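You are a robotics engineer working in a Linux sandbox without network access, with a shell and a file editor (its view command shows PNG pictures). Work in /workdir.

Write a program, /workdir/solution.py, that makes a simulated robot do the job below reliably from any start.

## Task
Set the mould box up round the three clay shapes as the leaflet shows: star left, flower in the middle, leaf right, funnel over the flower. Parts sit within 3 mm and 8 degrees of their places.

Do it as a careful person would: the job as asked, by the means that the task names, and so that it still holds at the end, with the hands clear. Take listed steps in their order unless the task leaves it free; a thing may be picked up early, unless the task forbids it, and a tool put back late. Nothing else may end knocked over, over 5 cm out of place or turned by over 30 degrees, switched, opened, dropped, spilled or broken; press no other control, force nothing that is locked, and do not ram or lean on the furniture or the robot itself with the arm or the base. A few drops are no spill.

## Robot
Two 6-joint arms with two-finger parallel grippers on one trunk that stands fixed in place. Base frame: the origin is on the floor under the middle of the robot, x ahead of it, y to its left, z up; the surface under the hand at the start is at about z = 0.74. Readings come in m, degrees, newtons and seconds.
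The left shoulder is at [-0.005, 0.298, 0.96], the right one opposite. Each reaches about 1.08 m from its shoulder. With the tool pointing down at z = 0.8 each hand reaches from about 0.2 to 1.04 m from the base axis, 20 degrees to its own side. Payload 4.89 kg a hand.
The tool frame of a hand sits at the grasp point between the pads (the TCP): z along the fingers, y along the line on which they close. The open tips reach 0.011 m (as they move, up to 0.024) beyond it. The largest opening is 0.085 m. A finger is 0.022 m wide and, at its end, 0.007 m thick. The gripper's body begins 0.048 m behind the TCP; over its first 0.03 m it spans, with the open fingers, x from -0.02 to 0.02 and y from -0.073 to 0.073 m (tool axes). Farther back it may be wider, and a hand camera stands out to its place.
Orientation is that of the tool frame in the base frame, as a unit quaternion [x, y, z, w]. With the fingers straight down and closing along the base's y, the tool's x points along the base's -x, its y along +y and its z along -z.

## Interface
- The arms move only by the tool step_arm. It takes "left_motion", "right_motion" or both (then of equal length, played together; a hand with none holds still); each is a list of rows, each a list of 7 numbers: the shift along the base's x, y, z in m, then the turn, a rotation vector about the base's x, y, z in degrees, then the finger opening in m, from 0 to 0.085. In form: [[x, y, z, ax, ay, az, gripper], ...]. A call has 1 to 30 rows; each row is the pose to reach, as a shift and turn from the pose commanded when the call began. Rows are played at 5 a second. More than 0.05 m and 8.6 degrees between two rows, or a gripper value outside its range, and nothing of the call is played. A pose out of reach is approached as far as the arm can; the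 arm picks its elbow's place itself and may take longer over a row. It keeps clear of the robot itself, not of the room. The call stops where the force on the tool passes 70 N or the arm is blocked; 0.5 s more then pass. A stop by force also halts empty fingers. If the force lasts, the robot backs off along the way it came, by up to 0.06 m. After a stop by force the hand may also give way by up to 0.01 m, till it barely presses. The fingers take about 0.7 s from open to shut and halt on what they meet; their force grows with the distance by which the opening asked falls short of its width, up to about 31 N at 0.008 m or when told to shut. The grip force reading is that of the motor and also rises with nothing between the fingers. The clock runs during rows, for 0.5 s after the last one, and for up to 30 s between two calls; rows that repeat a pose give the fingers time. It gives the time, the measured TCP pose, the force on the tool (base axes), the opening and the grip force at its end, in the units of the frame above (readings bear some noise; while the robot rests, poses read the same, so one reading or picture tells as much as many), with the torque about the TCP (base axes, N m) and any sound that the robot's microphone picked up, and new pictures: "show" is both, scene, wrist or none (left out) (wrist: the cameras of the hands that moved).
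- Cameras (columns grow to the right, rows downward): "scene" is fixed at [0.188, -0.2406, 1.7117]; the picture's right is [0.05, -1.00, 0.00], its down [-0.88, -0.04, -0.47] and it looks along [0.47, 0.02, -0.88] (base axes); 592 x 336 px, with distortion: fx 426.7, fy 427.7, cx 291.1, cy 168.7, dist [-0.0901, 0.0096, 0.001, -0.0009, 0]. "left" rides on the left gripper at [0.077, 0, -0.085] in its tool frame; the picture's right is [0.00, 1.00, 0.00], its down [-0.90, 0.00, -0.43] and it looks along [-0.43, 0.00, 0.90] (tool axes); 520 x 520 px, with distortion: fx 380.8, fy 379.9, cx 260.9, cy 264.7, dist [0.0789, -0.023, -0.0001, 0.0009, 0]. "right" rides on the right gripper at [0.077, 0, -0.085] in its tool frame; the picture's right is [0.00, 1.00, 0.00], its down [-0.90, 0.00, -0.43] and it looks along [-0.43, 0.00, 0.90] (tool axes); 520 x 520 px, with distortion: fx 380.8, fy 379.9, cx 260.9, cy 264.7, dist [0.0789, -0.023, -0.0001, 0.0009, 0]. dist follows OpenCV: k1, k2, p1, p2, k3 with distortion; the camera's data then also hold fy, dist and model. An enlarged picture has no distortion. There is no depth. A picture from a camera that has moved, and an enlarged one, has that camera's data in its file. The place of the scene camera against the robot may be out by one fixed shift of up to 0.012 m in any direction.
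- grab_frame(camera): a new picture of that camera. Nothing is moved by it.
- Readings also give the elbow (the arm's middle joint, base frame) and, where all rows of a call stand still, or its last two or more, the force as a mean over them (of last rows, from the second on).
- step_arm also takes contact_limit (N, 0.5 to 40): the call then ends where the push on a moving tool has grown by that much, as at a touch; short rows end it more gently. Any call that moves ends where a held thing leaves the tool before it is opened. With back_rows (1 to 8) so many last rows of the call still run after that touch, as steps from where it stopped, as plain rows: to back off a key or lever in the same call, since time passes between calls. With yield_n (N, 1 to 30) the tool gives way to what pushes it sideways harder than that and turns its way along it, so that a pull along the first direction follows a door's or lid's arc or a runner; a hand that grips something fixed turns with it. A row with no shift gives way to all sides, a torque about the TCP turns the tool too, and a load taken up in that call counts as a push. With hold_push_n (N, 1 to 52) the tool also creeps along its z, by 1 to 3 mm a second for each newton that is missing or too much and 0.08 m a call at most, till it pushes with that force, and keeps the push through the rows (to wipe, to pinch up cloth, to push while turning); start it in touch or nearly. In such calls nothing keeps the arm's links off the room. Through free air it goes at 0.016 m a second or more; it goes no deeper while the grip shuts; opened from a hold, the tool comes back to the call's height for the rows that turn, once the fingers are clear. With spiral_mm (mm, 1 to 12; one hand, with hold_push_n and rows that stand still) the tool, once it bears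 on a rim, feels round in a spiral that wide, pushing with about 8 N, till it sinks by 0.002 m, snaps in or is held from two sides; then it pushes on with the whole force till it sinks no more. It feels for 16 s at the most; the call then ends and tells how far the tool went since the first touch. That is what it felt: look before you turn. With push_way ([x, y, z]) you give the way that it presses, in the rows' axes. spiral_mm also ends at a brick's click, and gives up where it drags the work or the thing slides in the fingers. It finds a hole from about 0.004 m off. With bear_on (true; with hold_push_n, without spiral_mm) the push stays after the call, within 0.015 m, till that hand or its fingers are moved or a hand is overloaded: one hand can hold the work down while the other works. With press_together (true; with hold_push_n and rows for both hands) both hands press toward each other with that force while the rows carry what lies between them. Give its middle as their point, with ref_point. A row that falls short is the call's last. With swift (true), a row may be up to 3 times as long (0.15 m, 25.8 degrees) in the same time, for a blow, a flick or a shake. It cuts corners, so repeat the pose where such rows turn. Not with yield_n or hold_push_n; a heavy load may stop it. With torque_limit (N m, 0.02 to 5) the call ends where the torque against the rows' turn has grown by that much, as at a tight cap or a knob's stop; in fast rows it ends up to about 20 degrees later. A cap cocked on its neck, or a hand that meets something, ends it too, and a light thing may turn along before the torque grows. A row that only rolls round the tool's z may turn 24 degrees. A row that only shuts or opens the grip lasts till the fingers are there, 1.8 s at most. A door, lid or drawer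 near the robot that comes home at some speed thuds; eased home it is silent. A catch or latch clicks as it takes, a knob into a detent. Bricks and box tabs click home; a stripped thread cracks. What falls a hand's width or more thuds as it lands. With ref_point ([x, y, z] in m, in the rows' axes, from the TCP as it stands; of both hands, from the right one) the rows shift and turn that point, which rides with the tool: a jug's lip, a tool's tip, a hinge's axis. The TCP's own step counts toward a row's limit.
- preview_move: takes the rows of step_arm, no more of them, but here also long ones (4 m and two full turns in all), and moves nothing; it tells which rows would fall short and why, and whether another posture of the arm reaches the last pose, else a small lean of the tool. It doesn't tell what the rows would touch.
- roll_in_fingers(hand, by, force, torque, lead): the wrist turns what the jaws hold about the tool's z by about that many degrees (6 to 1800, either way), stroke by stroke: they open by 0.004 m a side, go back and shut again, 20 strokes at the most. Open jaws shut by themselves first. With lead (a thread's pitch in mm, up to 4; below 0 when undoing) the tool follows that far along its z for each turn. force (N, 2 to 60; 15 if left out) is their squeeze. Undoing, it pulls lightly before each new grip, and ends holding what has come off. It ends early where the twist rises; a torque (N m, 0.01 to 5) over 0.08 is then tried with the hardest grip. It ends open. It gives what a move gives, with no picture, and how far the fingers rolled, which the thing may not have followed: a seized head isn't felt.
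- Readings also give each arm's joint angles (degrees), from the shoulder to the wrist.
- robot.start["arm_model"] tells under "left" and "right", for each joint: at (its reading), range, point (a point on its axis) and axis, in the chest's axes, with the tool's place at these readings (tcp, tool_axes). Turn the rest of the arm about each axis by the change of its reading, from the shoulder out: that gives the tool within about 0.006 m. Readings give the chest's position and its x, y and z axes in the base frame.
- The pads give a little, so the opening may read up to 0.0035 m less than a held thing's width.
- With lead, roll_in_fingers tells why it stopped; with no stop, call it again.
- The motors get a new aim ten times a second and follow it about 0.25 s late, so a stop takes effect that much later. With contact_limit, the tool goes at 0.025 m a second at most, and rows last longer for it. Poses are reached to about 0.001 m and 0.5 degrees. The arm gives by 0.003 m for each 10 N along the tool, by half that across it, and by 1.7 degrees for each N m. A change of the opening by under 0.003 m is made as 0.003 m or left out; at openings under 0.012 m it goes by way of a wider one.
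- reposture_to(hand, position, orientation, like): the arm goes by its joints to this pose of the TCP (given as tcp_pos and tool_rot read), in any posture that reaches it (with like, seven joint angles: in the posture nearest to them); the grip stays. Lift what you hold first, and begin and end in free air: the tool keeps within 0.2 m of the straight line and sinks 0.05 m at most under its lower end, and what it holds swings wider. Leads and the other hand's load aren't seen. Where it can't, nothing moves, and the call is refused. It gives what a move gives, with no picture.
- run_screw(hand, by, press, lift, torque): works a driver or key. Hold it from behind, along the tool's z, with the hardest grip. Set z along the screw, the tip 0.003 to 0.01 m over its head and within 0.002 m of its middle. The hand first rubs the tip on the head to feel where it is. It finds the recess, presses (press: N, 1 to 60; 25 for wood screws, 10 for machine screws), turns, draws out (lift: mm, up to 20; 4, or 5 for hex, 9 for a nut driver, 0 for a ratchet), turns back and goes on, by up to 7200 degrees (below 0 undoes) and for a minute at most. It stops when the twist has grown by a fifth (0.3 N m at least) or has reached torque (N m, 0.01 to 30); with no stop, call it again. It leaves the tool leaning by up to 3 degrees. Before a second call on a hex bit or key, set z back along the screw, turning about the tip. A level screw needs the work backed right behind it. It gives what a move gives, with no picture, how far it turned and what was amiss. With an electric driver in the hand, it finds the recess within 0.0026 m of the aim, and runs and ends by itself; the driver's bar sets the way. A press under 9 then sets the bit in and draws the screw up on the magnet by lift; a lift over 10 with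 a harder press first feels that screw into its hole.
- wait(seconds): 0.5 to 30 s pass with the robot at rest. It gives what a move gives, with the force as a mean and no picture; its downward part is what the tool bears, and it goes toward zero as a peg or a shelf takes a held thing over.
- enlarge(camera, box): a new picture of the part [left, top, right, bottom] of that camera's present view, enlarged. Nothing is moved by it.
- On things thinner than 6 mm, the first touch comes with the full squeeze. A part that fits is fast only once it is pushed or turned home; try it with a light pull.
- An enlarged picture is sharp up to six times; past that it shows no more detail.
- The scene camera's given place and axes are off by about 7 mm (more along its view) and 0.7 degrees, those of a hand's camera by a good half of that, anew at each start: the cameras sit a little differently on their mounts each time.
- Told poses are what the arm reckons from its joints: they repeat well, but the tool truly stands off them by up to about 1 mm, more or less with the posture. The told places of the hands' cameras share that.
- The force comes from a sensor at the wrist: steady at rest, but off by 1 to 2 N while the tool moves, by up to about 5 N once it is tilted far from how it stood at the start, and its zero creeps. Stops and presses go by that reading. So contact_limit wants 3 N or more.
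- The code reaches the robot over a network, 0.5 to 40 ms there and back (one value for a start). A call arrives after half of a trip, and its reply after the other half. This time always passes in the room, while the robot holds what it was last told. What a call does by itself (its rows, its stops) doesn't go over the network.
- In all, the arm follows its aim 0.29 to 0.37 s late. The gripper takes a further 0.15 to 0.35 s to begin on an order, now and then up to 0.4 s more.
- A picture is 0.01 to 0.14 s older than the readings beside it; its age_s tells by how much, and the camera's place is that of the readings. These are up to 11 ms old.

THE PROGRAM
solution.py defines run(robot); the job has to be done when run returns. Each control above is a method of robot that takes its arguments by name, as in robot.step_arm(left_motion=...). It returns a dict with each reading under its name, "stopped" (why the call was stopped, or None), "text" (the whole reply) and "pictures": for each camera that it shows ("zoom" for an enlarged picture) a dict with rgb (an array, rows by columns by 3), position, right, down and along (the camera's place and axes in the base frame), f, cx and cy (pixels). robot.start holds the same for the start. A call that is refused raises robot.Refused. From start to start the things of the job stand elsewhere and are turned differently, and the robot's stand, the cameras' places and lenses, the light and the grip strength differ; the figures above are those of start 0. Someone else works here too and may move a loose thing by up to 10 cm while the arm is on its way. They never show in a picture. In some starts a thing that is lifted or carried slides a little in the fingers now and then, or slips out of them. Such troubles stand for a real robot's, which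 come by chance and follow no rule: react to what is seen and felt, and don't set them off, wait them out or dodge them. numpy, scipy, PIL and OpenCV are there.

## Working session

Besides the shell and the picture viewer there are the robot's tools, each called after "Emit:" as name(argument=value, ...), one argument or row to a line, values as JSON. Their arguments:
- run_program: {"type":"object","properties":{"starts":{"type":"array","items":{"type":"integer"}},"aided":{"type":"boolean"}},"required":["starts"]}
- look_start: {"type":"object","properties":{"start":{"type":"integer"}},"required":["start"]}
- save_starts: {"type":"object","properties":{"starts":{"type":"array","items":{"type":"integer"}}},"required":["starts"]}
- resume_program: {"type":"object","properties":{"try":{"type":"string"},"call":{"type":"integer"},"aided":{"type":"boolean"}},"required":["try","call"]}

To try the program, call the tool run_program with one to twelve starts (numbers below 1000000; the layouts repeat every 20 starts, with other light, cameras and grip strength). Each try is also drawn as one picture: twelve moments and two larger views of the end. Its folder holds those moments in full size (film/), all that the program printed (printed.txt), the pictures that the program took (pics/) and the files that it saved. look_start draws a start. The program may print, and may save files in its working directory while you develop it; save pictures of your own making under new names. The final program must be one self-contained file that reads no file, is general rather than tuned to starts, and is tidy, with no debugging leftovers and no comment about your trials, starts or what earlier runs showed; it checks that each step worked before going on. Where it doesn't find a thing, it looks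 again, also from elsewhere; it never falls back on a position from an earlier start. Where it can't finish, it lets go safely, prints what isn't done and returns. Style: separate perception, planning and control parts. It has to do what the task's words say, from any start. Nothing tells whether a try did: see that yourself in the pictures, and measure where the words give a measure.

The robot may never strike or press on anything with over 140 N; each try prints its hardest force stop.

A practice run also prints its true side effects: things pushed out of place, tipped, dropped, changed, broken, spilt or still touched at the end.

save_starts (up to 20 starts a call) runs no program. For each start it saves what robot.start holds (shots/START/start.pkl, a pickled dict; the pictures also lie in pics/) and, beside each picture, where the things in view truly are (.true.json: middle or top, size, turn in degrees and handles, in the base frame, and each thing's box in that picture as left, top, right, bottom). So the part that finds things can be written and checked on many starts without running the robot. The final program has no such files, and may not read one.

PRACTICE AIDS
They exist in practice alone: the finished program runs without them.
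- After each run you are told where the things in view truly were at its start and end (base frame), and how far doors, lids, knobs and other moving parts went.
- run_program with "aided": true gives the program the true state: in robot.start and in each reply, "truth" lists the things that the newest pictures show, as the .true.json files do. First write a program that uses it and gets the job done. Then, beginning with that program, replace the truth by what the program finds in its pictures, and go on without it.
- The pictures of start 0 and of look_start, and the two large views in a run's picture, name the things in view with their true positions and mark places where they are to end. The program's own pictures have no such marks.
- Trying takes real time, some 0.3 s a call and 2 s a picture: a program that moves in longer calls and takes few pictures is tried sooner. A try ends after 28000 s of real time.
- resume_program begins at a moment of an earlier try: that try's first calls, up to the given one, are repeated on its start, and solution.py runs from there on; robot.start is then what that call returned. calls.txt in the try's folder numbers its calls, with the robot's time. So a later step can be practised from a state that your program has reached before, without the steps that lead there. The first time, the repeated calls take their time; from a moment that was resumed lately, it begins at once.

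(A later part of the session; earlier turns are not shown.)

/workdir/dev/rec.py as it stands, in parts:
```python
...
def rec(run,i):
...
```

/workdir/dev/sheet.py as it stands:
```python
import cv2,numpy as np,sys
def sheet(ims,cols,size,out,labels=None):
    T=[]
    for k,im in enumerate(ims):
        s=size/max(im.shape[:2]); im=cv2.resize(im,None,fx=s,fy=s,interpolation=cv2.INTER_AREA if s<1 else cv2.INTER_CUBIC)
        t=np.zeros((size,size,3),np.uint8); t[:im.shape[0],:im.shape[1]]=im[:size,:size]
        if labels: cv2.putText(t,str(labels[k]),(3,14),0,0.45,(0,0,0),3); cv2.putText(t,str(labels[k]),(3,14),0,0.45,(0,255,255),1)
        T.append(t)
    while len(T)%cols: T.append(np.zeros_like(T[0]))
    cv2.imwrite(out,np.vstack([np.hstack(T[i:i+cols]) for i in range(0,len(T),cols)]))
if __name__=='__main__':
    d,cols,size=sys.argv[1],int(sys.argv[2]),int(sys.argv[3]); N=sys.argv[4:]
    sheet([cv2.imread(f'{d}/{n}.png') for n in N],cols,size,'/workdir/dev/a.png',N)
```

```bash
cd /workdir; cat src/05_fitting.py src/06_search.py src/07_colours.py
```

```text
# =============================================================================================
# Perception: fitting the edges of a solid to pictures
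# =============================================================================================

FREE = np.r_[[20 * MM] * 3, np.radians([30, 30, 30])]
NEARBY = np.r_[[3 * MM] * 3, np.radians([8, 8, 8])]
LEVEL = np.r_[20 * MM, 20 * MM, 0.2 * MM, np.radians([0.03, 0.03, 20])]
BASE_DRIFT = np.r_[4 * MM, 4 * MM, 0.3 * MM, np.radians([0.03, 0.03, 3])]
COARSE_TO_FINE = np.array([4, 2.5, 1.5, 1, 0.7]) * MM
CLEAR_CONTRAST = 0.07


@dataclass
class Fit:
    pose: np.ndarray
    support: float      # the share of the edges in view that the pictures bear out
    seen: int           # how many edge points are in view
    in_sight: float     # the most support there could be; under 1 where other things hide much of it


def hidden(points, eye, hiders):
    """Which points the (solid, pose) pairs hide from the eye."""
    covered = np.zeros(len(points), bool)
    if len(points):
        middle = points.mean(0)
        spread, ray = np.linalg.norm(points - middle, axis=1).max(), unit(eye - middle)
        for solid, pose in hiders:
            offset, back = apply(pose, solid.centre) - middle, inverse(pose)
            if np.linalg.norm(offset - ray * max(offset @ ray, 0)) < spread + solid.radius:
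                covered |= solid.hides(apply(back, points), apply(back, eye), -0.3 * MM)
    return covered


class Edges:
    """The edge points of a solid that a picture should show, and the contrasts found near them."""

    def __init__(self, solid, pose, picture, hiders, reach):
        camera = picture.pose
        eye = camera[:3, 3]
        index, contour = solid.visible_edges(apply(inverse(pose), eye))
        points = apply(pose, solid.points[index])
        tangents = solid.tangents[index] @ pose[:3, :3].T
        keep = picture.holds(picture.project(points))
        if solid is not OPEN_PADS:
            keep &= ~picture.behind_fingers(points)
        keep &= np.abs(np.sum(tangents * unit(points - eye), 1)) < 0.97
        self.unhidden_weight = np.where(contour, 1.0, 0.5)[keep].sum()
        keep[keep] = ~hidden(points[keep], eye, hiders)
        self.index, self.points, self.weight = index[keep], points[keep], np.where(contour, 1.0, 0.5)[keep]
        self.pixel = picture.pixel_size(apply(pose, solid.centre))
        self.pixels = picture.project(self.points)
        along = unit(picture.project(self.points + 0.1 * MM * tangents[keep]) - self.pixels)
        normals = np.c_[-along[:, 1], along[:, 0]]
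        local = apply(inverse(camera), self.points)
        slope = np.c_[normals, -np.sum(normals * local[:, :2], 1) / local[:, 2]]
        self.gradient = slope @ camera[:3, :3].T * (picture.f * self.pixel / local[:, 2:])
        self.offsets = self.strengths = np.zeros((0, 3))
        if len(self.points):
            self._find_contrasts(picture, along, normals, max(reach / self.pixel, 2.5))

    def _find_contrasts(self, picture, along, normals, reach):
        """Keeps the three best steps in colour along each point's normal."""
        sigma = max(0.8, reach / 9, 0.07 * MM / self.pixel)
        stride = sigma * 0.7
        steps = np.arange(-np.ceil(reach / stride) - 2, np.ceil(reach / stride) + 3) * stride
        line = self.pixels[:, None] + normals[:, None] * steps[:, None]
        image = picture.blurred(sigma)
        profile = sum(sample(image, line + k * 2 * sigma * along[:, None]) for k in (-1, 0, 1)) / 3
        change = np.linalg.norm(profile[:, 2:] - profile[:, :-2], axis=2)
        before, middle, after = change[:, :-2], change[:, 1:-1], change[:, 2:]
        contrast = middle / (profile[:, 2:-2].mean(2) + 40)
        peaks = np.where((middle >= before) & (middle > after), contrast, 0)
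        best = np.argsort(-peaks, axis=1)[:, :3]
        fine = 0.5 * (before - after) / np.minimum(before - 2 * middle + after, -1e-6)
        self.offsets = np.take_along_axis(steps[2:-2] + stride * np.clip(fine, -1, 1), best, 1) * self.pixel
        self.strengths = np.clip(np.take_along_axis(peaks, best, 1) / CLEAR_CONTRAST - 0.25, 0, 1)

    def jacobian(self, pivot):
        return np.c_[self.gradient, np.cross(self.points - pivot, self.gradient)]

    def match(self, moved, spread):
        """The offset of the likeliest contrast for each point and its weight in a fit."""
        spread = max(spread, 0.8 * self.pixel)
        weights = self.strengths / (1 + ((self.offsets - moved[:, None]) / spread) ** 2) ** 2
        best = weights.argmax(1)[:, None]
        noise = max(0.15 * MM, 0.4 * self.pixel) * np.sqrt(max(1.0, len(moved) / 40))
        return (np.take_along_axis(self.offsets, best, 1)[:, 0],
                np.take_along_axis(weights, best, 1)[:, 0] * self.weight / noise ** 2)

    def borne_out(self):
        tolerance = max(0.45 * MM, 0.9 * self.pixel)
        return np.max(self.strengths * np.exp(-(self.offsets / tolerance) ** 4), 1, initial=0)


def solve_step(edges, jacobians, stiffness, pull, reach):
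    """Robust least squares over the edges, with a prior of that stiffness that pulls the step."""
    step = np.zeros(len(pull))
    for spread in reach * np.array([0.9, 0.6, 0.4, 0.3]):
        matrix, vector = stiffness.copy(), stiffness @ pull
        for found, jacobian in zip(edges, jacobians):
            if len(jacobian):
                offsets, weights = found.match(jacobian @ step, spread)
                matrix += jacobian.T @ (jacobian * weights[:, None])
                vector += jacobian.T @ (weights * offsets)
        step = np.linalg.solve(matrix, vector)
    return step


def judge(solid, pose, pictures, hiders=()):
    edges = [Edges(solid, pose, picture, hiders, 1 * MM) for picture in pictures]
    weights = np.concatenate([found.weight for found in edges])
    borne_out = np.concatenate([found.borne_out() for found in edges])
    expected = max(weights.sum(), 0.5 * sum(found.unhidden_weight for found in edges), 10)
    return Fit(pose, float(weights @ borne_out / expected), len(weights), float(weights.sum() / expected))


def fit_pose(solid, pose, pictures, slack=FREE, hiders=(), reaches=COARSE_TO_FINE, expected=None, axes=None):
    """Moves a solid from a nearby pose onto the edges that the pictures show.

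    slack is the doubt about the expected pose, along and about the given axes; hiders are
    (solid, pose) pairs that may be in front of it."""
    expected = pose if expected is None else expected
    frame = np.kron(np.eye(2), np.eye(3) if axes is None else axes)
    stiffness = frame @ np.diag(1 / slack ** 2) @ frame.T
    for reach in reaches:
        edges = [Edges(solid, pose, picture, hiders, reach) for picture in pictures]
        pull = np.r_[expected[:3, 3] - pose[:3, 3], np.radians(turn_between(pose, expected))]
        jacobians = [found.jacobian(pose[:3, 3]) for found in edges]
        pose = nudged(pose, solve_step(edges, jacobians, stiffness, pull, reach))
    return judge(solid, pose, pictures, hiders)


def fit_mount(camera, base, pictures, whole_view):
    """Moves the camera's mount and the base from nearby poses until the pictures show the base,
    and the whole view shows the open fingers, where they should be. Returns the base's fit."""
    slack = np.r_[[10 * MM] * 3, np.radians([0.02, 0.02, 5]), [5 * MM] * 3, np.radians([0.4] * 3)]
    for reach in np.array([9, 7, 5, 4, 3, 2, 1.5, 1, 1, 1]) * MM:
        edges = [Edges(BASE, base, picture, (), reach) for picture in pictures]
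        edges.append(Edges(OPEN_PADS, whole_view.tool, whole_view, (), reach))
        edges[-1].weight *= 3
        jacobians = [np.c_[found.jacobian(base[:3, 3]) * (picture is not whole_view),
                           -found.jacobian(picture.pose[:3, 3]) @ np.kron(np.eye(2), picture.tool[:3, :3])]
                     for found, picture in zip(edges, pictures + [whole_view])]
        pull = np.r_[np.zeros(3), np.cross(base[:3, 2], UP), (camera.told_mount - camera.mount)[:3, 3],
                     np.radians(turn_between(camera.mount, camera.told_mount))]
        step = solve_step(edges, jacobians, np.diag(1 / slack ** 2), pull, reach)
        base, camera.mount = nudged(base, step[:6]), nudged(camera.mount, step[6:])
    return judge(BASE, base, pictures)


def calibrate(camera, base, pictures, whole_view):
    """Gives the camera the mount that fits best, searching all round the told one; returns the base's fit."""
    results = []
    for shift in np.vstack([np.zeros(3), np.eye(3), -np.eye(3)]) * 5 * MM:
        camera.mount = shifted(camera.told_mount, shift)
        fit = fit_mount(camera, base, pictures, whole_view)
        results.append((fit.support + 0.5 * judge(OPEN_PADS, whole_view.tool, [whole_view]).support, camera.mount, fit))
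    _, camera.mount, fit = max(results, key=lambda result: result[0])
    return fit
# =============================================================================================
# Perception: finding the pose of a part that may lie any way up
# =============================================================================================

TEMPLATE_RADIUS, TEMPLATE_SHIFT, EDGE_BINS = 18, 13, 8
TEMPLATE_SIZE = 2 * (TEMPLATE_RADIUS + 2) + 1


def viewing_span(kind):
    return 0.16 + 1.7 * kind.solid.radius


def facing(direction):
    """Axes whose z lies along the direction."""
    z = unit(direction)
    x = unit(np.cross(np.eye(3)[np.argmin(np.abs(z))], z))
    return np.stack([x, np.cross(z, x), z], 1)


def edge_bins(directions):
    return np.round(np.arctan2(directions[..., 1], directions[..., 0]) / np.pi * EDGE_BINS).astype(int) % EDGE_BINS


class Templates:
    """A part's visible edges from all round, as a sparse matrix to correlate with an EdgeField."""

    def __init__(self, kind, count=330, rolls=32):
        solid, span = kind.solid, viewing_span(kind)
        z = 1 - 2 * (np.arange(count) + 0.5) / count
        angle = np.arange(count) * np.pi * (3 - np.sqrt(5))
        directions = np.c_[np.sqrt(1 - z * z)[:, None] * np.c_[np.cos(angle), np.sin(angle)], z]
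        self.directions = np.vstack([directions, UP, -UP])
        self.visible = []
        for direction in self.directions:
            index, contour = solid.visible_edges(solid.centre + span * direction)
            foreshortening = np.linalg.norm(np.cross(solid.tangents[index], direction), axis=1)
            length = np.cumsum(np.where(contour, 1.0, 0.5) * foreshortening)
            self.visible.append(index[np.searchsorted(length, (np.arange(70) + 0.5) / 70 * length[-1])])
        sector = max(2 * np.pi / len(kind.turns), 0.5)
        distinct = np.flatnonzero(np.r_[angle % (2 * np.pi) <= sector, True, True])
        turns = np.array([spin("z", roll) for roll in np.arange(rolls) * 360 / rolls])
        rotations, cells = [], []
        for k in distinct:
            rotation = turns @ facing(-self.directions[k]).T
            points = (solid.points[self.visible[k]] - solid.centre) @ rotation.transpose(0, 2, 1)
            flat = points[..., :2] * span / (span + points[..., 2:]) * TEMPLATE_RADIUS / solid.radius
            column, row = np.moveaxis(np.round(flat).astype(int) + TEMPLATE_SIZE // 2, -1, 0)
            bins = edge_bins(solid.tangents[self.visible[k]] @ rotation.transpose(0, 2, 1))
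            rotations.append(rotation)
            cells.append((bins * TEMPLATE_SIZE + row) * TEMPLATE_SIZE + column)
        self.rotations, cells = np.concatenate(rotations), np.concatenate(cells)
        self.matrix = csr_matrix((np.full(cells.size, 1 / cells.shape[1], np.float32), cells.ravel(),
                                  np.arange(0, cells.size + 1, cells.shape[1])),
                                 shape=(len(cells), EDGE_BINS * TEMPLATE_SIZE ** 2))


templates_of = functools.lru_cache(maxsize=None)(Templates)


class EdgeField:
    """How near each pixel round a spot lies to an edge of each direction, looking straight at it."""

    def __init__(self, picture, spot, radius):
        self.eye = picture.pose[:3, 3]
        self.axes, self.span = facing(spot - self.eye), np.linalg.norm(spot - self.eye)
        self.f = TEMPLATE_RADIUS * self.span / radius
        self.half = TEMPLATE_SIZE // 2 + TEMPLATE_SHIFT
        steps = np.arange(-2 * self.half, 2 * self.half + 1) / (2 * self.f)
        rays = np.stack(np.broadcast_arrays(steps[None, :], steps[:, None], 1.0), -1) @ self.axes.T
        points = self.eye + rays * self.span
        pixels = picture.project(points)
        patch = sample(picture.blurred(max(0.6, 0.3 * picture.f / self.f)), pixels)
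        right, down = (cv2.Sobel(patch, cv2.CV_32F, *order) / 4 for order in ((1, 0), (0, 1)))
        changes = np.array([np.linalg.norm(down * np.cos(a) - right * np.sin(a), axis=2)
                            for a in np.arange(EDGE_BINS) * np.pi / EDGE_BINS])
        strongest = changes.max(0) + 1e-6
        ridge = (strongest / cv2.dilate(strongest, np.ones((5, 5)))) ** 2
        strength = np.clip(strongest / (patch.mean(2) + 40) / (2 * CLEAR_CONTRAST) - 0.2, 0, 1) * ridge
        strength *= picture.holds(pixels)
        self.maps = np.array([cv2.GaussianBlur(cv2.dilate(layer, np.ones((4, 4))), (0, 0), 1.6)[::2, ::2]
                              for layer in (strength * (changes / strongest) ** 5).astype(np.float32)])

    def best_matches(self, templates, count):
        """Rotations and lines of sight of the templates that match best."""
        windows = np.lib.stride_tricks.sliding_window_view(self.maps, (TEMPLATE_SIZE,) * 2, (1, 2))
        scores = templates.matrix @ windows.transpose(0, 3, 4, 1, 2).reshape(templates.matrix.shape[1], -1)
        for k in np.argsort(-scores.max(1))[:count]:
            row, column = np.array(np.unravel_index(scores[k].argmax(), windows.shape[1:3])) - TEMPLATE_SHIFT
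            yield self.axes @ templates.rotations[k], self.axes @ [column / self.f, row / self.f, 1]

    def score(self, kind, rotation, centres):
        """How well the part, turned like that, matches with its middle at each of the centres."""
        solid, templates = kind.solid, templates_of(kind)
        index = templates.visible[np.argmax(templates.directions @ (rotation.T @ (self.eye - centres.mean(0))))]
        points = (centres[:, None] + (solid.points[index] - solid.centre) @ rotation.T - self.eye) @ self.axes
        cells = np.round(points[..., :2] / points[..., 2:] * self.f).astype(int) + self.half
        column, row = np.moveaxis(np.clip(cells, 0, 2 * self.half), -1, 0)
        return self.maps[edge_bins(solid.tangents[index] @ rotation.T @ self.axes), row, column].mean(1)

    def likeliest(self, kind, pose, shifts):
        """The score and the pose of the best match among shifts of the pose; short ones are preferred."""
        scores = self.score(kind, pose[:3, :3], apply(pose, kind.solid.centre) + shifts)
        scores -= 3 * np.linalg.norm(shifts, axis=1)
        return scores.max(), shifted(pose, shifts[scores.argmax()])


def pose_gap(kind, first, second, turns=None):
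    """Shift and angle between two poses of a part, counting its symmetry."""
    shift = np.linalg.norm(apply(first, kind.solid.centre) - apply(second, kind.solid.centre))
    if len(kind.turns) > 2:
        return shift, tilt_of(inverse(first) @ second)
    return shift, min(angle_between(first, second @ flat_pose(0, 0, 0, turn)) for turn in turns or kind.turns)


def search_pose(kind, spot, pictures, hiders=(), tries=14):
    """The best fit of the part, in any attitude, near the spot."""
    solid = kind.solid
    fields = [EdgeField(picture, spot, solid.radius) for picture in pictures]
    guesses = []
    for own in fields:
        depths = own.span + np.linspace(-1, 1, 25) * max(0.8 * solid.radius, 18 * MM)
        for rotation, ray in own.best_matches(templates_of(kind), 150):
            centres = own.eye + depths[:, None] * ray
            scores = sum(field.score(kind, rotation, centres) for field in fields)
            scores -= 0.02 * np.abs(np.linspace(-1, 1, len(depths)))
            guesses.append((scores.max(), rigid(rotation, centres[scores.argmax()] - rotation @ solid.centre)))
    all_turns = [turn + extra for turn in kind.turns for extra in (0,) + kind.look_alikes]
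    tried, fits = [], []
    for _, pose in sorted(guesses, key=lambda guess: -guess[0]):
        gaps = (pose_gap(kind, pose, other, all_turns) for other in tried)
        if not any(shift < 0.2 * solid.radius and angle < 17 for shift, angle in gaps):
            tried.append(pose)
            reaches = np.r_[0.16, 0.11, 0.07] * solid.radius + 0.5 * MM
            fits.append(fit_pose(solid, pose, pictures, hiders=hiders, reaches=np.r_[reaches, 1.2 * MM]))
            if len(tried) == tries:
                break
    best = sorted(fits, key=lambda fit: -fit.support)[:3]
    variants = [fit.pose for fit in best] + [best[0].pose @ flat_pose(0, 0, 0, turn) for turn in kind.look_alikes]
    return max((fit_pose(solid, pose, pictures, hiders=hiders, reaches=COARSE_TO_FINE[1:]) for pose in variants),
               key=lambda fit: fit.support)


def fit_nearby(kind, pose, picture, slack, hiders):
    """The fit of a part that is turned much as in that pose, but may stand a few mm off it."""
    shifts = np.array(list(itertools.product(range(-5, 6), repeat=3))) * MM
    _, moved = EdgeField(picture, apply(pose, kind.solid.centre), kind.solid.radius).likeliest(kind, pose, shifts)
    unturned = fit_pose(kind.solid, moved, [picture], slack * np.repeat([1, 0.01], 3), hiders, expected=pose).pose
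    fits = [fit_pose(kind.solid, start, [picture], slack, hiders, reaches, expected=pose)
            for start, reaches in ((pose, COARSE_TO_FINE), (unturned, COARSE_TO_FINE[2:]))]
    return max(fits, key=lambda fit: fit.support - pose_gap(kind, fit.pose, pose)[1] / 100)


def fit_in_hand(kind, pose, picture, hiders):
    """The fit of a held part, which may have slid and turned between the pads from that pose."""
    solid, axes = kind.solid, picture.tool[:3, :3]
    firm = np.r_[0.8 * MM, 0.4 * MM, 0.6 * MM, np.radians([0.6, 2.5, 2])]
    loose = np.r_[4 * MM, 0.4 * MM, 4 * MM, np.radians([1, 15, 8])]
    fit = fit_pose(solid, pose, [picture], firm, hiders, COARSE_TO_FINE[1:], axes=axes)
    if fit.support > 0.9 * fit.in_sight:
        return fit
    middle = apply(pose, solid.centre)
    edges, guesses = EdgeField(picture, middle, solid.radius), []
    slides = np.array([(x, 0, z) for x in range(-14, 15) for z in range(-14, 19)]) * MM @ axes.T
    for angle in range(-40, 41, 8):
        rotation = spin(axes[:, 1], angle) @ pose[:3, :3]
        score, guess = edges.likeliest(kind, rigid(rotation, middle - rotation @ solid.centre), slides)
        guesses.append((score - abs(angle) / 1000, guess))
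    starts = [pose] + [guess for _, guess in sorted(guesses, key=lambda guess: -guess[0])[:5]]
    slid = max((fit_pose(solid, start, [picture], loose, hiders, axes=axes) for start in starts),
               key=lambda fit: fit.support)
    return slid if slid.support > fit.support + 0.07 else fit
# =============================================================================================
# Perception: finding things by their colours
# =============================================================================================

TABLE_HEIGHT = 0.74
CELL = 2 * MM


def outline_mask(picture, solid, pose, grow=0):
    """The pixels that a solid covers, grown or shrunk by so many pixels."""
    mask = np.zeros(picture.rgb.shape[:2], np.uint8)
    for piece in solid.pieces:
        corners = apply(pose, piece)
        corners = corners[apply(inverse(picture.pose), corners)[:, 2] > 0.01]
        if len(corners) > 2:
            cv2.fillConvexPoly(mask, cv2.convexHull(np.round(picture.project(corners)).astype(np.int32)), 1)
    return (cv2.dilate if grow > 0 else cv2.erode)(mask, np.ones((2 * abs(grow) + 1,) * 2, np.uint8)) > 0


class Colours:
    """The colours of a picture as warmth (red over blue), greenness and brightness."""

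    def __init__(self, picture):
        self.picture = picture
        red, green, blue = np.log(np.moveaxis(picture.blurred(0.7), -1, 0) + 8.0)
        self.warmth, self.greenness = red - blue, green - (red + blue) / 2
        self.value = picture.blurred(0.7).max(-1)
        small = cv2.resize(self.value.astype(np.uint8), None, fx=0.25, fy=0.25, interpolation=cv2.INTER_AREA)
        self.ground = cv2.resize(cv2.medianBlur(small, 25), tuple(picture.size)).astype(np.float32)
        self.free = ~outline_mask(picture, gripper_at(picture.opening, fingers_only=True), picture.tool, 4)
        self.wood = (self.warmth > 0.3) & (self.warmth < 0.8) & (self.greenness > 0) & (self.greenness < 0.15)
        self.white = (np.abs(self.warmth) < 0.27) & (self.value > 1.25 * self.ground)
        self.cloth = (self.warmth > 0.6) & (self.greenness > 0.25)

    def of_part(self, colour, board, base):
        """Which pixels have that colour of the parts."""
        warmth, greenness, value = self.warmth, self.greenness, self.value
        if colour == "blue":
            return (warmth < -0.17) & (greenness > 0.015) & (value > 1.05 * np.minimum(self.ground, 90))
        if colour == "pink":
            return (greenness < -0.07) & (warmth < 0.5) & (value > 90)
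        if colour == "brown":
            return (warmth > 0.5) & (greenness < -0.04 * warmth)
        if colour == "orange":
            sides = (warmth > 0.66) & (warmth + value / 250 > 1.55) & (greenness > -0.03) & (greenness < 0.25)
            sides = cv2.morphologyEx(sides.astype(np.uint8), cv2.MORPH_OPEN, np.ones((3, 3), np.uint8))
            beside = cv2.distanceTransform(1 - sides, cv2.DIST_L2, 3) < 25 * MM / self.picture.pixel_size(board[:3, 3])
            return (sides > 0) | (beside & (value > 1.2 * self.ground) & (warmth > 0.05))   # the tops glare
        on_base = outline_mask(self.picture, BASE, base, 3)
        on_wood = outline_mask(self.picture, BOARD, board, -3) & ~on_base
        ground = self.ground.copy()
        grey = np.abs(warmth) < 0.27
        for region in (on_base, ~on_base & ~on_wood):
            if (region & grey & self.free).any():
                ground[region] = np.minimum(ground[region], 1.3 * np.median(value[region & grey & self.free]))
        return grey & (warmth > -0.05) & (np.abs(greenness) < 0.07) & (value > np.where(on_wood, 70, 1.22 * ground))


colours_of = functools.lru_cache(maxsize=12)(Colours)


class Plan:
    """A level grid on which pictures vote for what lies in each cell."""

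    def __init__(self, frame, x0, x1, y0, y1):
        cells = np.stack(np.meshgrid(np.arange(x0, x1, CELL), np.arange(y0, y1, CELL), [0.0], indexing="ij"), -1)
        self.points = apply(frame, cells[:, :, 0])

    def votes(self, pictures, shown, usable=None, lift=0.0):
        """The share of the pictures that see a cell which show the mask there, and their number."""
        ayes, voters = np.zeros((2,) + self.points.shape[:2], np.float32)
        for picture, mask, free in zip(pictures, shown, usable or [colours_of(each).free for each in pictures]):
            pixels = picture.project(self.points + lift * UP)
            sees = sample(free.astype(np.float32), pixels) * picture.holds(pixels, 8)
            ayes += sees * sample(mask.astype(np.float32), pixels)
            voters += sees
        return ayes / np.maximum(voters, 0.5), voters

    def patches(self, mask, thinnest):
        """The cells of each connected patch of the mask, largest first, without thin strands."""
        disc = cv2.getStructuringElement(cv2.MORPH_ELLIPSE, (int(thinnest / CELL) | 1,) * 2)
        count, labels = cv2.connectedComponents(cv2.morphologyEx(mask.astype(np.uint8), cv2.MORPH_OPEN, disc))
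        return sorted((labels == k for k in range(1, count)), key=lambda cells: -cells.sum())

    def rectangle_round(self, cells):
        """The pose of the rectangle round the cells, with y along its length, and its two sizes."""
        (x, y), sizes, yaw = cv2.minAreaRect(self.points[cells][:, :2].astype(np.float32) / MM)
        yaw += 90 * (sizes[0] > sizes[1])
        return flat_pose(x * MM, y * MM, self.points[0, 0, 2], (yaw + 90) % 180 - 90), np.sort(sizes) * MM


def find_board(pictures):
    """The board's pose, or None."""
    plan = Plan(flat_pose(0, 0, TABLE_HEIGHT + BOARD_HEIGHT), 0.2, 1.2, -0.8, 0.8)
    wood = plan.patches(plan.votes(pictures, [colours_of(each).wood for each in pictures])[0] > 0.45, 6 * MM)
    if not wood:
        return None
    board, sizes = plan.rectangle_round(np.any([cells for cells in wood if cells.sum() > wood[0].sum() / 8], 0))
    return board if np.abs(sizes - np.ptp(BOARD.corners, axis=0)[:2]).max() < 0.05 else None


def find_base(pictures, board):
    """The base's rough pose: a rectangle on the board that is not wood, with its label in front."""
    plan = Plan(shifted(board, BASE_HEIGHT * UP), -0.16, 0.16, -0.37, 0.37)
    other = plan.votes(pictures, [~colours_of(each).wood for each in pictures])[0]
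    white = plan.votes(pictures, [colours_of(each).white for each in pictures])[0]
    for cells in plan.patches(other > 0.6, 70 * MM):
        pose, sizes = plan.rectangle_round(cells)
        if np.abs(sizes - np.ptp(BASE.corners, axis=0)[:2]).max() < 0.035:
            x, y, _ = np.moveaxis(apply(inverse(pose), plan.points), -1, 0)
            front, back = (white[(np.abs(x - side * 0.056) < 0.012) & (np.abs(y) < 0.03)].mean() for side in (-1, 1))
            return pose @ flat_pose(0, 0, 0, 180 * (back > front + 0.1))
    return None


def find_clutter(pictures, board):
    """Heaps of cloth beside the board, as solids in the robot's frame."""
    plan = Plan(board, -0.4, 0.2, -0.75, 0.75)
    cloth = plan.votes(pictures, [colours_of(each).cloth for each in pictures])[0] > 0.55
    heaps = []
    for cells in plan.patches(cv2.morphologyEx(np.uint8(cloth), cv2.MORPH_CLOSE, np.ones((9, 9))), 25 * MM):
        foot = cv2.approxPolyDP(cv2.convexHull(plan.points[cells][:, :2].astype(np.float32) / MM), 4, True)[:, 0]
        floor = (board[2, 3] - BOARD_HEIGHT) / MM
        top = (foot + foot.mean(0)) / 2
        heaps.append(Solid([loft((foot, floor), (foot, floor + 25), (top, floor + 140))], 10 * MM))
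    return heaps


def find_spots(colour, pictures, board, base, known):
    """Points where the pictures agree on a part's colour, apart from the known (solid, pose) pairs."""
    shown = [colours_of(picture).of_part(colour, board, base) for picture in pictures]
    usable = [colours_of(picture).free & ~np.any([outline_mask(picture, *thing, grow=3) for thing in known], 0)
              for picture in pictures]
    plan = Plan(board, -0.43, 0.165, -0.6, 0.6)
    on_base = BASE.depth(apply(inverse(base), plan.points)) < 0.01
    lifts = np.array([0, 10, 20, 32, 46, 62]) * MM
    layers = []
    for lift, likelihood in zip(lifts, (1, 1, 0.9, on_base, on_base, on_base)):
        share, voters = plan.votes(pictures, shown, usable, lift)
        layers.append(likelihood * cv2.GaussianBlur(share * np.minimum(voters / 1.9, 1), (0, 0), 1.2))
    layers, spots = np.array(layers), []
    for cells in plan.patches(layers.max(0) > 0.45, 5 * MM):
        weights = np.maximum(layers[:, cells] - 0.6 * layers[:, cells].max(), 0) ** 2
        spots.append(weights.sum(0) @ plan.points[cells] / weights.sum() + UP * (weights.sum(1) @ lifts) / weights.sum())
    return spots
```

```bash
cd /workdir; cat dev/rec.py dev/debug.py dev/drops.py dev/brief.py; ls runs | tail -30
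```

```text
from env import *
SOL={k.name:k.solid for k in KINDS}; SOL.update(base=BASE,board=BOARD,peg=PEG_SOLID)
def rec(run,i):
    f=sorted(glob.glob(f'/workdir/runs/{run}_start{i}/rec.pkl'))[-1]; R=pickle.load(open(f,'rb'))
    cams={s:Camera(R['start'],s) for s in('left','right')}
    for s in cams: cams[s].mount=R['mounts'][s]
    P=[]
    if 'pics' not in R:
        R['pics']=[]; g=open(f.replace('rec.pkl','pics.pkl'),'rb')
        while g.peek(1): R['pics'].append(pickle.load(g))
    for n,o in enumerate(R['pics']):
        p=Picture.__new__(Picture); p.camera=cams[o['side']]; p.opening=o['opening']; p.tool=o['tool']; p.f=o['f']; p.centre=o['centre']
        p.rgb=cv2.imdecode(o['jpg'],1); p.size=np.array(p.rgb.shape[1::-1]); p._blurred={}; p.o=o; p.n=n; P.append(p)
    R['P']=P; R['cams']=cams; R['log']=open(f.replace('rec.pkl','log.txt')).read(); return R
def scene_of(p):
    s=p.o['scene']; sc=Scene(s['board'].copy(),s['base'].copy(),[Solid([q.reshape(3,-1,3) for q in h],10*MM) for h in s.get('clutter',[])])
    sc.parts=[Part(KN[n],q.copy(),seat) for n,q,seat in s['parts']]; return sc
def show_fits(R,ks,out='a.png',size=330,cols=4,crop=True):
    ims=[];lab=[]
    for k in ks:
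        n,pics,p0,p1=R['fits'][k]
        for j in pics[:4]:
            p=R['P'][j]; c=apply(p1,SOL[n].centre); h=int(max(40,(SOL[n].radius+.012)/p.pixel_size(c))); u=p.project(c)
            if crop and h<200:
                q=Picture.__new__(Picture); q.__dict__.update(p.__dict__); z=size/(2*h); M=np.array([[z,0,-z*(u[0]-h)],[0,z,-z*(u[1]-h)]])
                q.rgb=cv2.warpAffine(p.rgb,M,(size,size),flags=cv2.INTER_CUBIC); q.f=p.f*z; q.centre=(p.centre-(u-h))*z; q.size=np.array([size,size]); q._blurred={}
                ims.append(overlay(q,[(SOL[n],p1)],scale=.8))
            else: ims.append(overlay(p,[(SOL[n],p1)]))
            lab.append(f'fit{k} {n} p{j}')
    return ims,lab
class FakeRobot:
    def __init__(s,start): s.start=start
def hands_of(R):
    hs=[Hand(FakeRobot(R['start']),s) for s in('left','right')]
    for h in hs: h.camera=R['cams'][h.side]
    return hs
# ---- development recorder (never part of the final file)
import pickle as _pk, time as _tm, traceback as _tb
class _Stream:
    n=0
    def __init__(s,name,mode): s.f=open(name,mode); s.b='b' in mode
    def __len__(s): return s.n
    def append(s,x):
        s.n+=1
        if s.b: _pk.dump(x,s.f)
        else: s.f.write(x+'\n')
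        s.f.flush()
_LOG=_Stream('log.txt','w'); _PICS=_Stream('pics.pkl','wb'); _ST={'t':0,'where':[]}
def _say(*a): _LOG.append(f"[{_ST['t']:.0f}s cpu{_tm.process_time():.0f}] "+' '.join(str(x) for x in a))
np.set_printoptions(suppress=True,precision=2,linewidth=200)
def _pp(p): return f"{(p[:3,3]*1e3).round(1)} t{tilt_of(p):.1f} y{yaw_of(p):.1f}"
def _wrap(cls,name,after=None):
    f=getattr(cls,name)
    def g(self,*a,**k):
        _ST['where'].append(name)
        try:
            r=f(self,*a,**k)
            if after: after(self,r,*a,**k)
            return r
        except Trouble as e:
            if not getattr(e,'seen',0): e.seen=1; _say('TROUBLE in','/'.join(_ST['where']),e)
            raise
        finally: _ST['where'].pop()
    setattr(cls,name,g)
_look=Hand.look
def _look2(self,*a):
    p=_look(self,*a); p.n=len(_PICS); sc=_ST['A'].scene
    _PICS.append(dict(where='/'.join(_ST['where']),side=self.side,jpg=cv2.imencode('.png',p.rgb)[1],tool=p.tool,f=p.f,centre=p.centre,opening=p.opening,truth=_ST.get('truth'),held=self.held,load=self.load and self.load.kind.name,
      scene=sc and dict(clutter=[h.pieces for h in sc.clutter],board=sc.board.copy(),base=sc.base.copy(),parts=[(q.kind.name,q.pose.copy(),q.seat) for q in sc.parts]),call=_ST.get('n')))
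    return p
Hand.look=_look2
_FITS=[]
_fp=fit_pose; _sp=search_pose
def _name(s): return next((k.name for k in KINDS if k.solid is s),{id(BASE):'base',id(BOARD):'board',id(PEG_SOLID):'peg'}.get(id(s),'base'))
def fit_pose(solid,pose,pictures,*a,**k):
    r=_fp(solid,pose,pictures,*a,**k)
    if not _ST.get('quiet'):
        _FITS.append((_name(solid),[p.n for p in pictures],pose,r.pose))
        _say('   fit',len(_FITS)-1,_name(solid),'pics',[p.n for p in pictures],f'sup {r.support:.2f}/{r.in_sight:.2f} n{r.seen} d',((apply(r.pose,solid.centre)-apply(pose,solid.centre))*1e3).round(1),turn_between(pose,r.pose).round(1))
    return r
def search_pose(kind,spot,pictures,*a,**k):
    _ST['quiet']=1; r=_sp(kind,spot,pictures,*a,**k); _ST['quiet']=0; _FITS.append((kind.name,[p.n for p in pictures],r.pose,r.pose))
    _say('   search',len(_FITS)-1,kind.name,(spot*1e3).round(),'pics',[p.n for p in pictures],f'sup {r.support:.2f}/{r.in_sight:.2f}',_pp(r.pose)); return r
_wrap(Crew,'find_kit',lambda s,r,a:_say('kit base',_pp(s.scene.base),'board',_pp(s.scene.board)))
_wrap(Crew,'survey',lambda s,r:_say('survey',[(p.kind.name,p.seat,*(p.middle*1e3).round().astype(int).tolist(),round(tilt_of(p.pose))) for p in s.scene.parts],'missing',[k.name for k in KINDS if s.scene.missing(k)]))
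_wrap(Crew,'measure',lambda s,r,h,p:_say('measured',h.side,p.kind.name,(p.middle*1e3).round(1),_pp(p.pose)))
_wrap(TransferPlanner,'cheapest',lambda s,r:_say('PLAN',s.kind.name,r and f"cost {r.cost:.1f} {r.picker.side}->{r.placer.side} w {r.pick_grip.width*1e3:.0f}/{r.place_grip.width*1e3:.0f} gripcost {r.pick_grip.cost:.1f} tilt {180-tilt_of(s.part.pose@r.pick_grip.tool):.0f}/{180-tilt_of(r.place_grip.tool):.0f} seat {r.seat} tcp {(r.place_grip.tool[:3,3]*1e3).round(1)}"))
_wrap(Hand,'creep',lambda s,r,g,*a:_say('  creep','TOUCH' if r else '','err',((s.pose[:3,3]-g[:3,3])*1e3).round(2),f"{angle_between(s.pose,g):.2f}",'F',np.round(s.reading[s.side+'_ft_force'],1),'call',_ST['n']))
_wrap(Hand,'shut_on',lambda s,r,p,g:_say(' shut',f'{s.width*1e3:.1f} vs {g.width*1e3:.1f}'))
_wrap(Crew,'travel')
_wrap(TransferPlanner,'any_pick',lambda s,r:_say('ANYPICK',r and f"{r[0].side} w {r[1].width*1e3:.1f} room {r[1].room*1e3:.0f} cost {r[1].cost:.1f} tilt {180-tilt_of(s.part.pose@r[1].tool):.0f}"))
for _n in('take','hand_over','measure_load','measure_seat','insert','confirm','final_check','put_down','mount','advance','free_hands'): _wrap(Assembler,_n,(lambda n:lambda s,r,*a,**k:_say('done',n,'call',_ST['n']) if n in('insert','mount','hand_over','put_down','final_check') else None)(_n))
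_init=Assembler.__init__
def _init2(s,r): _ST['A']=s; _init(s,r)
Assembler.__init__=_init2
_run=run
def _inject(robot,n,k): return getattr(robot,n)(**k)
def run(robot):
    class Spy:
        start=robot.start; Refused=robot.Refused
        def __getattr__(s,n):
            def f(**k):
                r=_inject(robot,n,k); _ST['n']=_ST.get('n',0)+1; _ST['t']=r.get('time',_ST['t'])
                if 'truth' in r and r.get('pictures'): _ST['truth']=r['truth']
                if r.get('stopped') and 'contact_limit' not in k: _say('STOPPED',r['stopped'],'call',_ST['n'])
                if r.get('stopped') and 'contact_limit' in k: _say('  stop:',str(r['stopped'])[:70])
                for line in r.get('text','').splitlines():
                    if 'sound' in line or 'heard' in line or 'short' in line: _say('TEXT',line[:200])
                return r
            return f
    try: _run(Spy())
    except Exception: _say(_tb.format_exc()); print(_tb.format_exc()[-900:])
    A=_ST['A']; import resource; _say('end maxrss MB',resource.getrusage(resource.RUSAGE_SELF).ru_maxrss//1024)
    _pk.dump(dict(start={k:v for k,v in robot.start.items() if k!='text'},fits=_FITS,mounts={h.side:h.camera.mount for h in A.hands}),open('rec.pkl','wb'))
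# ---- development only: lets go of carried parts at random, to practise the recovery
_DP,_DSEED={'stud':.15,'long wall':.3,'short wall':.35,'clip':.25,'bridge':.5},2; _DN=collections.Counter()
MOST_TROUBLES=14
def _inject(robot,n,k):
    if 'rng' not in _ST: _ST['rng']=np.random.default_rng([_DSEED,int(robot.start['pictures']['left']['rgb'].sum())]); _ST['drops']=0
    rng=_ST['rng']
    if n=='step_arm' and _ST['where'][-1:]==['travel'] and 'put_down' not in _ST['where'] and _ST['drops']<7:
        key=[x for x in k if x.endswith('_motion')][0]; rows=k[key]; side=key.split('_')[0]; h=getattr(_ST['A'],side)
        if h.load and len(rows)>6 and rng.random()<_DP.get(h.load.kind.name,.12)/(1+2*_DN[h.load.kind.name]):
            j=int(rng.integers(0,len(rows)-3)); w=min(h.opening+.012,.085); _ST['drops']+=1; _DN[h.load.kind.name]+=1
            rows=[list(r) for r in rows[:j+5]]
            for r in rows[j:]: r[6]=w
            robot.step_arm(**{key:rows}); r=robot.step_arm(**{key:[[0]*7]*4}); _ST['n']+=1
            _say('INJECT drop',h.load.kind.name,'row',j,'of',len(k[key]),'at',(np.array(r[side+'_tcp_pos'])-_ST['A'].scene.base[:3,3]).round(3)*1e3)
            return dict(r,stopped='the held thing left the tool')
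    return getattr(robot,n)(**k)
import sys,re
# one line per part: plan, touches, confirm fit
for f in sys.argv[1:]:
    L=open(f'/workdir/runs/{f}/log.txt').read().splitlines(); print('==',f,L[-1][:16]); cur=''; last=''; minsup=1
    for k,l in enumerate(L):
        b=re.sub(r'^\[.*?\] *','',l)
        if b.startswith('PLAN'): cur=re.sub(r' gripcost| seat.*|PLAN |cost ','',b).replace('right','R').replace('left','L')
        elif b.startswith('shut'): cur+=' |'+b.split()[1]
        elif b.startswith('creep') and ('TOUCH' in b or abs(float(re.findall(r'F \[(.*?)\]',b)[0].split()[2]))>2.5):
            e=re.findall(r'\[(.*?)\]',b); cur+=f" {'T' if 'TOUCH' in b else 'f'}{float(e[0].split()[2]):.1f}({','.join(f'{float(x):.0f}' for x in e[1].split())})"
        elif b.startswith('fit'): last=re.sub(r'fit \d+ .*? sup ','',b); last=re.sub(r' +',' ',last)
        elif b.startswith('done mount'): print(' ',cur,'=>',last); cur=''
        elif re.match('TROUBLE|INJECT|ANYPICK|TEXT|Traceback',b): print('  !!',cur,l[:170]); cur=''
013_start3
013_start5
013_start7
013_start9
014_start19
014_start20
014_start22
014_start24
014_start26
014_start28
014_start30
014_start31
014_start32
014_start33
015_start21
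015_start22
015_start23
015_start25
015_start27
015_start29
015_start34
015_start35
016_start36
016_start37
016_start38
016_start39
016_start40
016_start41
016_start42
016_start43
```

```bash
cd /workdir; grep -nE "TROUBLE|INJECT|search|survey|ANYPICK" runs/016_start36/log.txt | cut -c1-330 | sed -n 1,200p | grep -nE "wall|TROUBLE|INJECT" | tail -50
```

```text
18:32:[98s cpu32] survey [('long wall', None, 583, 190, 780, 0), ('short wall', None, 638, 189, 780, 1), ('long wall', None, 693, 189, 780, 0), ('short wall', None, 748, 189, 781, 0), ('stud', None, 498, -262, 751, 1), ('stud', None, 484, 62, 746, 93), ('clip', None, 799, -213, 760, 1), ('clip', None, 674, -246, 761, 1), ('clip', N
20:44:[161s cpu40] TROUBLE in advance/mount/hand_over/travel the stud has left the left hand
22:61:[211s cpu44] survey [('long wall', None, 583, 190, 780, 0), ('short wall', None, 638, 189, 780, 1), ('long wall', None, 693, 189, 780, 0), ('short wall', None, 748, 189, 781, 0), ('stud', None, 498, -262, 751, 1), ('clip', None, 799, -213, 760, 1), ('clip', None, 674, -246, 761, 1), ('clip', None, 635, -182, 760, 1), ('clip',
28:219:[517s cpu72] TROUBLE in advance/mount/take the flower is no longer where it was
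30:241:[562s cpu77] survey [('long wall', None, 583, 190, 780, 0), ('short wall', None, 638, 189, 780, 1), ('long wall', None, 693, 189, 780, 0), ('short wall', None, 748, 189, 781, 0), ('stud', 1, 704, -9, 776, 0), ('clip', None, 799, -213, 760, 1), ('clip', None, 674, -246, 761, 1), ('clip', None, 635, -182, 760, 1), ('clip', Non
32:317:[687s cpu82] INJECT drop long wall row 4 of 15 at [-19.  88.  96.]
33:319:[692s cpu82] TROUBLE in advance/mount/insert/travel the long wall has left the left hand
34:349:[811s cpu89] survey [('long wall', 0, 719, -30, 788, 0), ('short wall', None, 638, 189, 780, 1), ('short wall', None, 748, 189, 781, 0), ('stud', 1, 704, -9, 776, 0), ('clip', None, 799, -213, 760, 1), ('clip', None, 674, -246, 761, 1), ('clip', None, 635, -182, 760, 1), ('clip', None, 635, 101, 761, 2), ('leaf', 0, 678, -72
35:350:[811s cpu89] TROUBLE in advance not found: long wall
36:380:[925s cpu96] survey [('long wall', 0, 719, -30, 788, 0), ('short wall', None, 638, 189, 780, 1), ('short wall', None, 748, 189, 781, 0), ('stud', 1, 704, -9, 776, 0), ('clip', None, 799, -213, 760, 1), ('clip', None, 674, -246, 761, 1), ('clip', None, 635, -182, 760, 1), ('clip', None, 635, 101, 761, 2), ('leaf', 0, 678, -72
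37:381:[925s cpu96] TROUBLE in advance not found: long wall
38:411:[1034s cpu104]    search 316 long wall [691. 189. 763.] pics [157, 155] sup 0.45/0.75 [641.5 203.7 725.4] t70.4 y89.5
39:412:[1048s cpu105]    search 317 long wall [691. 189. 763.] pics [163, 164] sup 0.86/1.00 [683.  146.3 764.8] t8.8 y89.3
40:413:[1048s cpu105] survey [('long wall', 0, 719, -30, 788, 0), ('short wall', None, 638, 189, 780, 1), ('short wall', None, 748, 189, 781, 0), ('stud', 1, 704, -9, 776, 0), ('clip', None, 799, -213, 760, 1), ('clip', None, 674, -246, 761, 1), ('clip', None, 635, -182, 760, 1), ('clip', None, 635, 101, 761, 2), ('leaf', 0, 678, -
41:527:[1236s cpu110] INJECT drop short wall row 3 of 17 at [ 40.  99. 120.]
42:529:[1241s cpu110] TROUBLE in advance/mount/insert/travel the short wall has left the left hand
43:568:[1360s cpu116] survey [('long wall', 0, 719, -29, 788, 0), ('short wall', 0, 678, 39, 788, 0), ('stud', 1, 704, -8, 776, 0), ('clip', None, 799, -213, 760, 1), ('clip', None, 674, -246, 761, 1), ('clip', None, 635, -182, 760, 1), ('clip', None, 635, 101, 761, 2), ('leaf', 0, 678, -71, 776, 0), ('bridge', None, 755, -319, 773
44:570:[1372s cpu117]    search 416 short wall [639. 190. 781.] pics [218, 219] sup 0.38/0.59 [660.3 221.4 760.6] t88.6 y-0.1
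46:574:[1372s cpu121] TROUBLE in advance/mount the fingers find no room round the short wall
47:607:[1421s cpu125] survey [('long wall', 0, 719, -30, 788, 0), ('short wall', 0, 678, 38, 788, 0), ('stud', 1, 704, -9, 776, 0), ('clip', None, 799, -213, 760, 1), ('clip', None, 674, -246, 761, 1), ('clip', None, 635, -182, 760, 1), ('clip', None, 635, 101, 761, 2), ('leaf', 0, 678, -72, 776, 0), ('bridge', None, 755, -319, 773
48:609:[1438s cpu125]    search 450 short wall [660. 195. 761.] pics [229, 230] sup 0.56/1.00 [652.5 159.1 763. ] t90.1 y179.8
50:613:[1438s cpu129] TROUBLE in advance/mount the fingers find no room round the short wall
51:646:[1483s cpu132] survey [('long wall', 0, 719, -29, 788, 0), ('short wall', 0, 678, 39, 788, 0), ('stud', 1, 704, -8, 776, 0), ('clip', None, 799, -213, 760, 1), ('clip', None, 674, -246, 761, 1), ('clip', None, 635, -182, 760, 1), ('clip', None, 635, 101, 761, 2), ('leaf', 0, 678, -71, 776, 0), ('bridge', None, 755, -319, 773
52:648:[1500s cpu133]    search 484 short wall [653. 185. 763.] pics [240, 241] sup 0.47/1.00 [671.6 167.4 762.9] t90.3 y179.9
54:652:[1500s cpu137] TROUBLE in advance/mount the fingers find no room round the short wall
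55:692:[1616s cpu143] survey [('long wall', 0, 719, -29, 788, 0), ('short wall', 0, 678, 39, 788, 0), ('stud', 1, 704, -8, 776, 0), ('clip', None, 799, -213, 760, 1), ('clip', None, 674, -246, 761, 1), ('clip', None, 635, -182, 760, 1), ('clip', None, 635, 101, 761, 2), ('leaf', 0, 678, -71, 776, 0), ('bridge', None, 755, -319, 773
56:694:[1628s cpu144]    search 525 short wall [638. 190. 782.] pics [260, 261] sup 0.67/0.99 [659.5 167.5 762.6] t90.2 y179.8
58:698:[1628s cpu147] TROUBLE in advance/mount the fingers find no room round the short wall
59:730:[1677s cpu151] survey [('long wall', 0, 719, -30, 788, 0), ('short wall', 0, 678, 39, 788, 0), ('stud', 1, 704, -8, 776, 0), ('clip', None, 799, -213, 760, 1), ('clip', None, 674, -246, 761, 1), ('clip', None, 635, -182, 760, 1), ('clip', None, 635, 101, 761, 2), ('leaf', 0, 678, -71, 776, 0), ('bridge', None, 755, -319, 773
60:732:[1693s cpu151]    search 558 short wall [660. 194. 763.] pics [271, 272] sup 0.35/1.00 [670.  161.9 766.7] t93.2 y174.7
61:733:[1693s cpu151] TROUBLE in advance/measure the short wall is no longer where it was
62:773:[1803s cpu157] survey [('long wall', 0, 719, -29, 788, 0), ('short wall', 0, 678, 39, 788, 0), ('stud', 1, 704, -8, 776, 0), ('clip', None, 799, -213, 760, 1), ('clip', None, 674, -246, 761, 1), ('clip', None, 635, -182, 760, 1), ('clip', None, 635, 101, 761, 2), ('leaf', 0, 678, -71, 776, 0), ('bridge', None, 755, -319, 773
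63:775:[1816s cpu158]    search 599 short wall [747. 190. 781.] pics [291, 292] sup 0.46/1.00 [758.  176.7 767.4] t101.2 y93.0
64:783:[1838s cpu161] TROUBLE in advance/mount/take/shut_on the fingers shut to 19.2 mm on a short wall of 52.0 mm
65:823:[1954s cpu167] survey [('long wall', 0, 719, -29, 788, 0), ('short wall', 0, 678, 39, 788, 0), ('stud', 1, 704, -8, 776, 0), ('clip', None, 799, -213, 760, 1), ('clip', None, 674, -246, 761, 1), ('clip', None, 635, -182, 760, 1), ('clip', None, 635, 101, 761, 2), ('leaf', 0, 678, -71, 776, 0), ('bridge', None, 755, -319, 773
66:825:[1966s cpu168]    search 643 short wall [639. 188. 782.] pics [312, 313] sup 0.39/1.00 [636.9 196.7 771.4] t94.2 y-89.9
67:826:[1966s cpu168] TROUBLE in advance/measure the short wall is no longer where it was
68:866:[2080s cpu176] survey [('long wall', 0, 719, -30, 788, 0), ('short wall', 0, 678, 38, 788, 0), ('stud', 1, 704, -9, 776, 0), ('clip', None, 799, -213, 760, 1), ('clip', None, 674, -246, 761, 1), ('clip', None, 635, -182, 760, 1), ('clip', None, 635, 101, 761, 2), ('leaf', 0, 678, -72, 776, 0), ('bridge', None, 755, -319, 773
69:867:[2080s cpu176] TROUBLE in advance not found: short wall
70:907:[2204s cpu184]    search 722 short wall [802. 163. 758.] pics [350, 351] sup 0.96/1.00 [834.7 180.5 755. ] t90.7 y-86.0
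71:908:[2204s cpu184] survey [('long wall', 0, 719, -29, 788, 0), ('short wall', 0, 678, 39, 788, 0), ('stud', 1, 704, -8, 776, 0), ('clip', None, 799, -213, 760, 1), ('clip', None, 674, -246, 761, 1), ('clip', None, 635, -182, 760, 1), ('clip', None, 635, 101, 761, 2), ('leaf', 0, 678, -71, 776, 0), ('bridge', None, 755, -319, 773
73:919:[2226s cpu188] TROUBLE in advance/mount no grip brings the short wall from there into its place
74:922:[2244s cpu189] TROUBLE in free_hands/put_down the left hand fell short of its goal
```

```bash
cd /workdir/dev; cat env.py; python3 - <<'P'
from rec import *
R=rec('016',36)
import itertools
for k,g in itertools.groupby(R['P'],key=lambda p:p.o['where']):
    g=list(g)
    if k=='survey': print(k,g[0].n,g[-1].n,len(g))
p=R['P'][157]; print(p.o['truth'][:3] if isinstance(p.o['truth'],list) else p.o['truth'])
P
```

```text
import glob, pickle, sys, time, os
os.environ.setdefault('OMP_NUM_THREADS','1'); os.environ.setdefault('OPENBLAS_NUM_THREADS','1')
_src=''.join(open(f).read()+'\n\n' for f in sorted(glob.glob('/workdir/src/*.py')))
open('/tmp/_all.py','w').write(_src)
exec(compile(_src,'/tmp/_all.py','exec'))
from sheet import sheet
np.set_printoptions(suppress=True,linewidth=200,precision=3)
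def load(i):
    f=sorted(glob.glob(f'/workdir/runs/*_start{i}/data.pkl'))[-1]; D=pickle.load(open(f,'rb'))
    cams={s:Camera(D['start'],s) for s in('left','right')}; P=[]
    for o in D['pics']:
        d=dict(o['data'],rgb=cv2.imdecode(o['data']['rgb'],1)); p=Picture(d,cams[o['side']],o['tcp'],o['width']); p.name=o['name']; p.side=o['side']; p.truth=o['truth']; P.append(p)
    D['cams']=cams; D['P']=P; return D
def bgr(p): return p.rgb[:,:,::-1].copy()
STARTS=[0,1,2,3,4,6,9,10,11,12,13,15,16,19]
def calib(D,verbose=False):
    B=flat_pose(*D['B']); out={}
    for s,c in D['cams'].items():
        f=calibrate(c,shifted(B,[.003,-.002,.002]),[p for p in D['P'] if p.name=='calib' and p.side==s],[p for p in D['P'] if p.name=='tile' and p.side==s][-1]); out[s]=f
        if verbose: print(s,((f.pose[:3,3]-D['B'])*1e3).round(2),round(yaw_of(f.pose),2),round(f.support,2),((c.mount-c.told_mount)[:3,3]*1e3).round(1),turn_between(c.told_mount,c.mount).round(2),end=' | ')
    if verbose: print()
    return out
def overlay(p,items,hiders=(),scale=1):
    im=bgr(p)
    for solid,pose in items:
        e=Edges(solid,pose,p,hiders,MM)
        for u,b in zip(e.pixels,e.borne_out()): cv2.circle(im,tuple(np.round(u*16).astype(int).tolist()),int(20*scale),(0,255,0) if b>.5 else (0,0,255),-1,cv2.LINE_AA,4)
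    return im
KN={k.name:k for k in KINDS}
def groups(D):
    P=[p for p in D['P'] if p.name.startswith('close') and 'wall' not in p.name]; out=[]
    for p in P:
        n=p.name.split()[-1]; ts=[t for t in p.truth if n in t['name']]
        if not ts:
            if out and out[-1][0]==n: out[-1][2].append(p)
            continue
        t=min(ts,key=lambda t:np.linalg.norm(p.project(np.array(t['centre']))-260))
        if out and out[-1][0]==n and out[-1][1]['centre']==t['centre']: out[-1][2].append(p)
        else: out.append((n,t,[p]))
    return out
survey 12 20 9
survey 24 32 9
survey 79 87 9
survey 109 164 56
survey 200 217 18
survey 220 228 9
survey 231 239 9
survey 242 259 18
survey 262 270 9
survey 273 290 18
survey 294 311 18
survey 314 351 38
[{'name': 'cream clay star', 'centre': [0.678, 0.012, 0.775], 'size': [0.03, 0.035, 0.023], 'yaw': -90.0, 'tilt': 0, 'foot_top_z': [0.764, 0.787]}, {'name': 'brown clay flower', 'centre': [0.678, -0.03, 0.775], 'size': [0.033, 0.03, 0.023], 'yaw': 90.0, 'tilt': 0, 'foot_top_z': [0.764, 0.787]}, {'name': 'grey clay leaf', 'centre': [0.678, -0.072, 0.775], 'size': [0.025, 0.042, 0.023], 'yaw': -90.0, 'tilt': 0, 'foot_top_z': [0.764, 0.787]}]
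```

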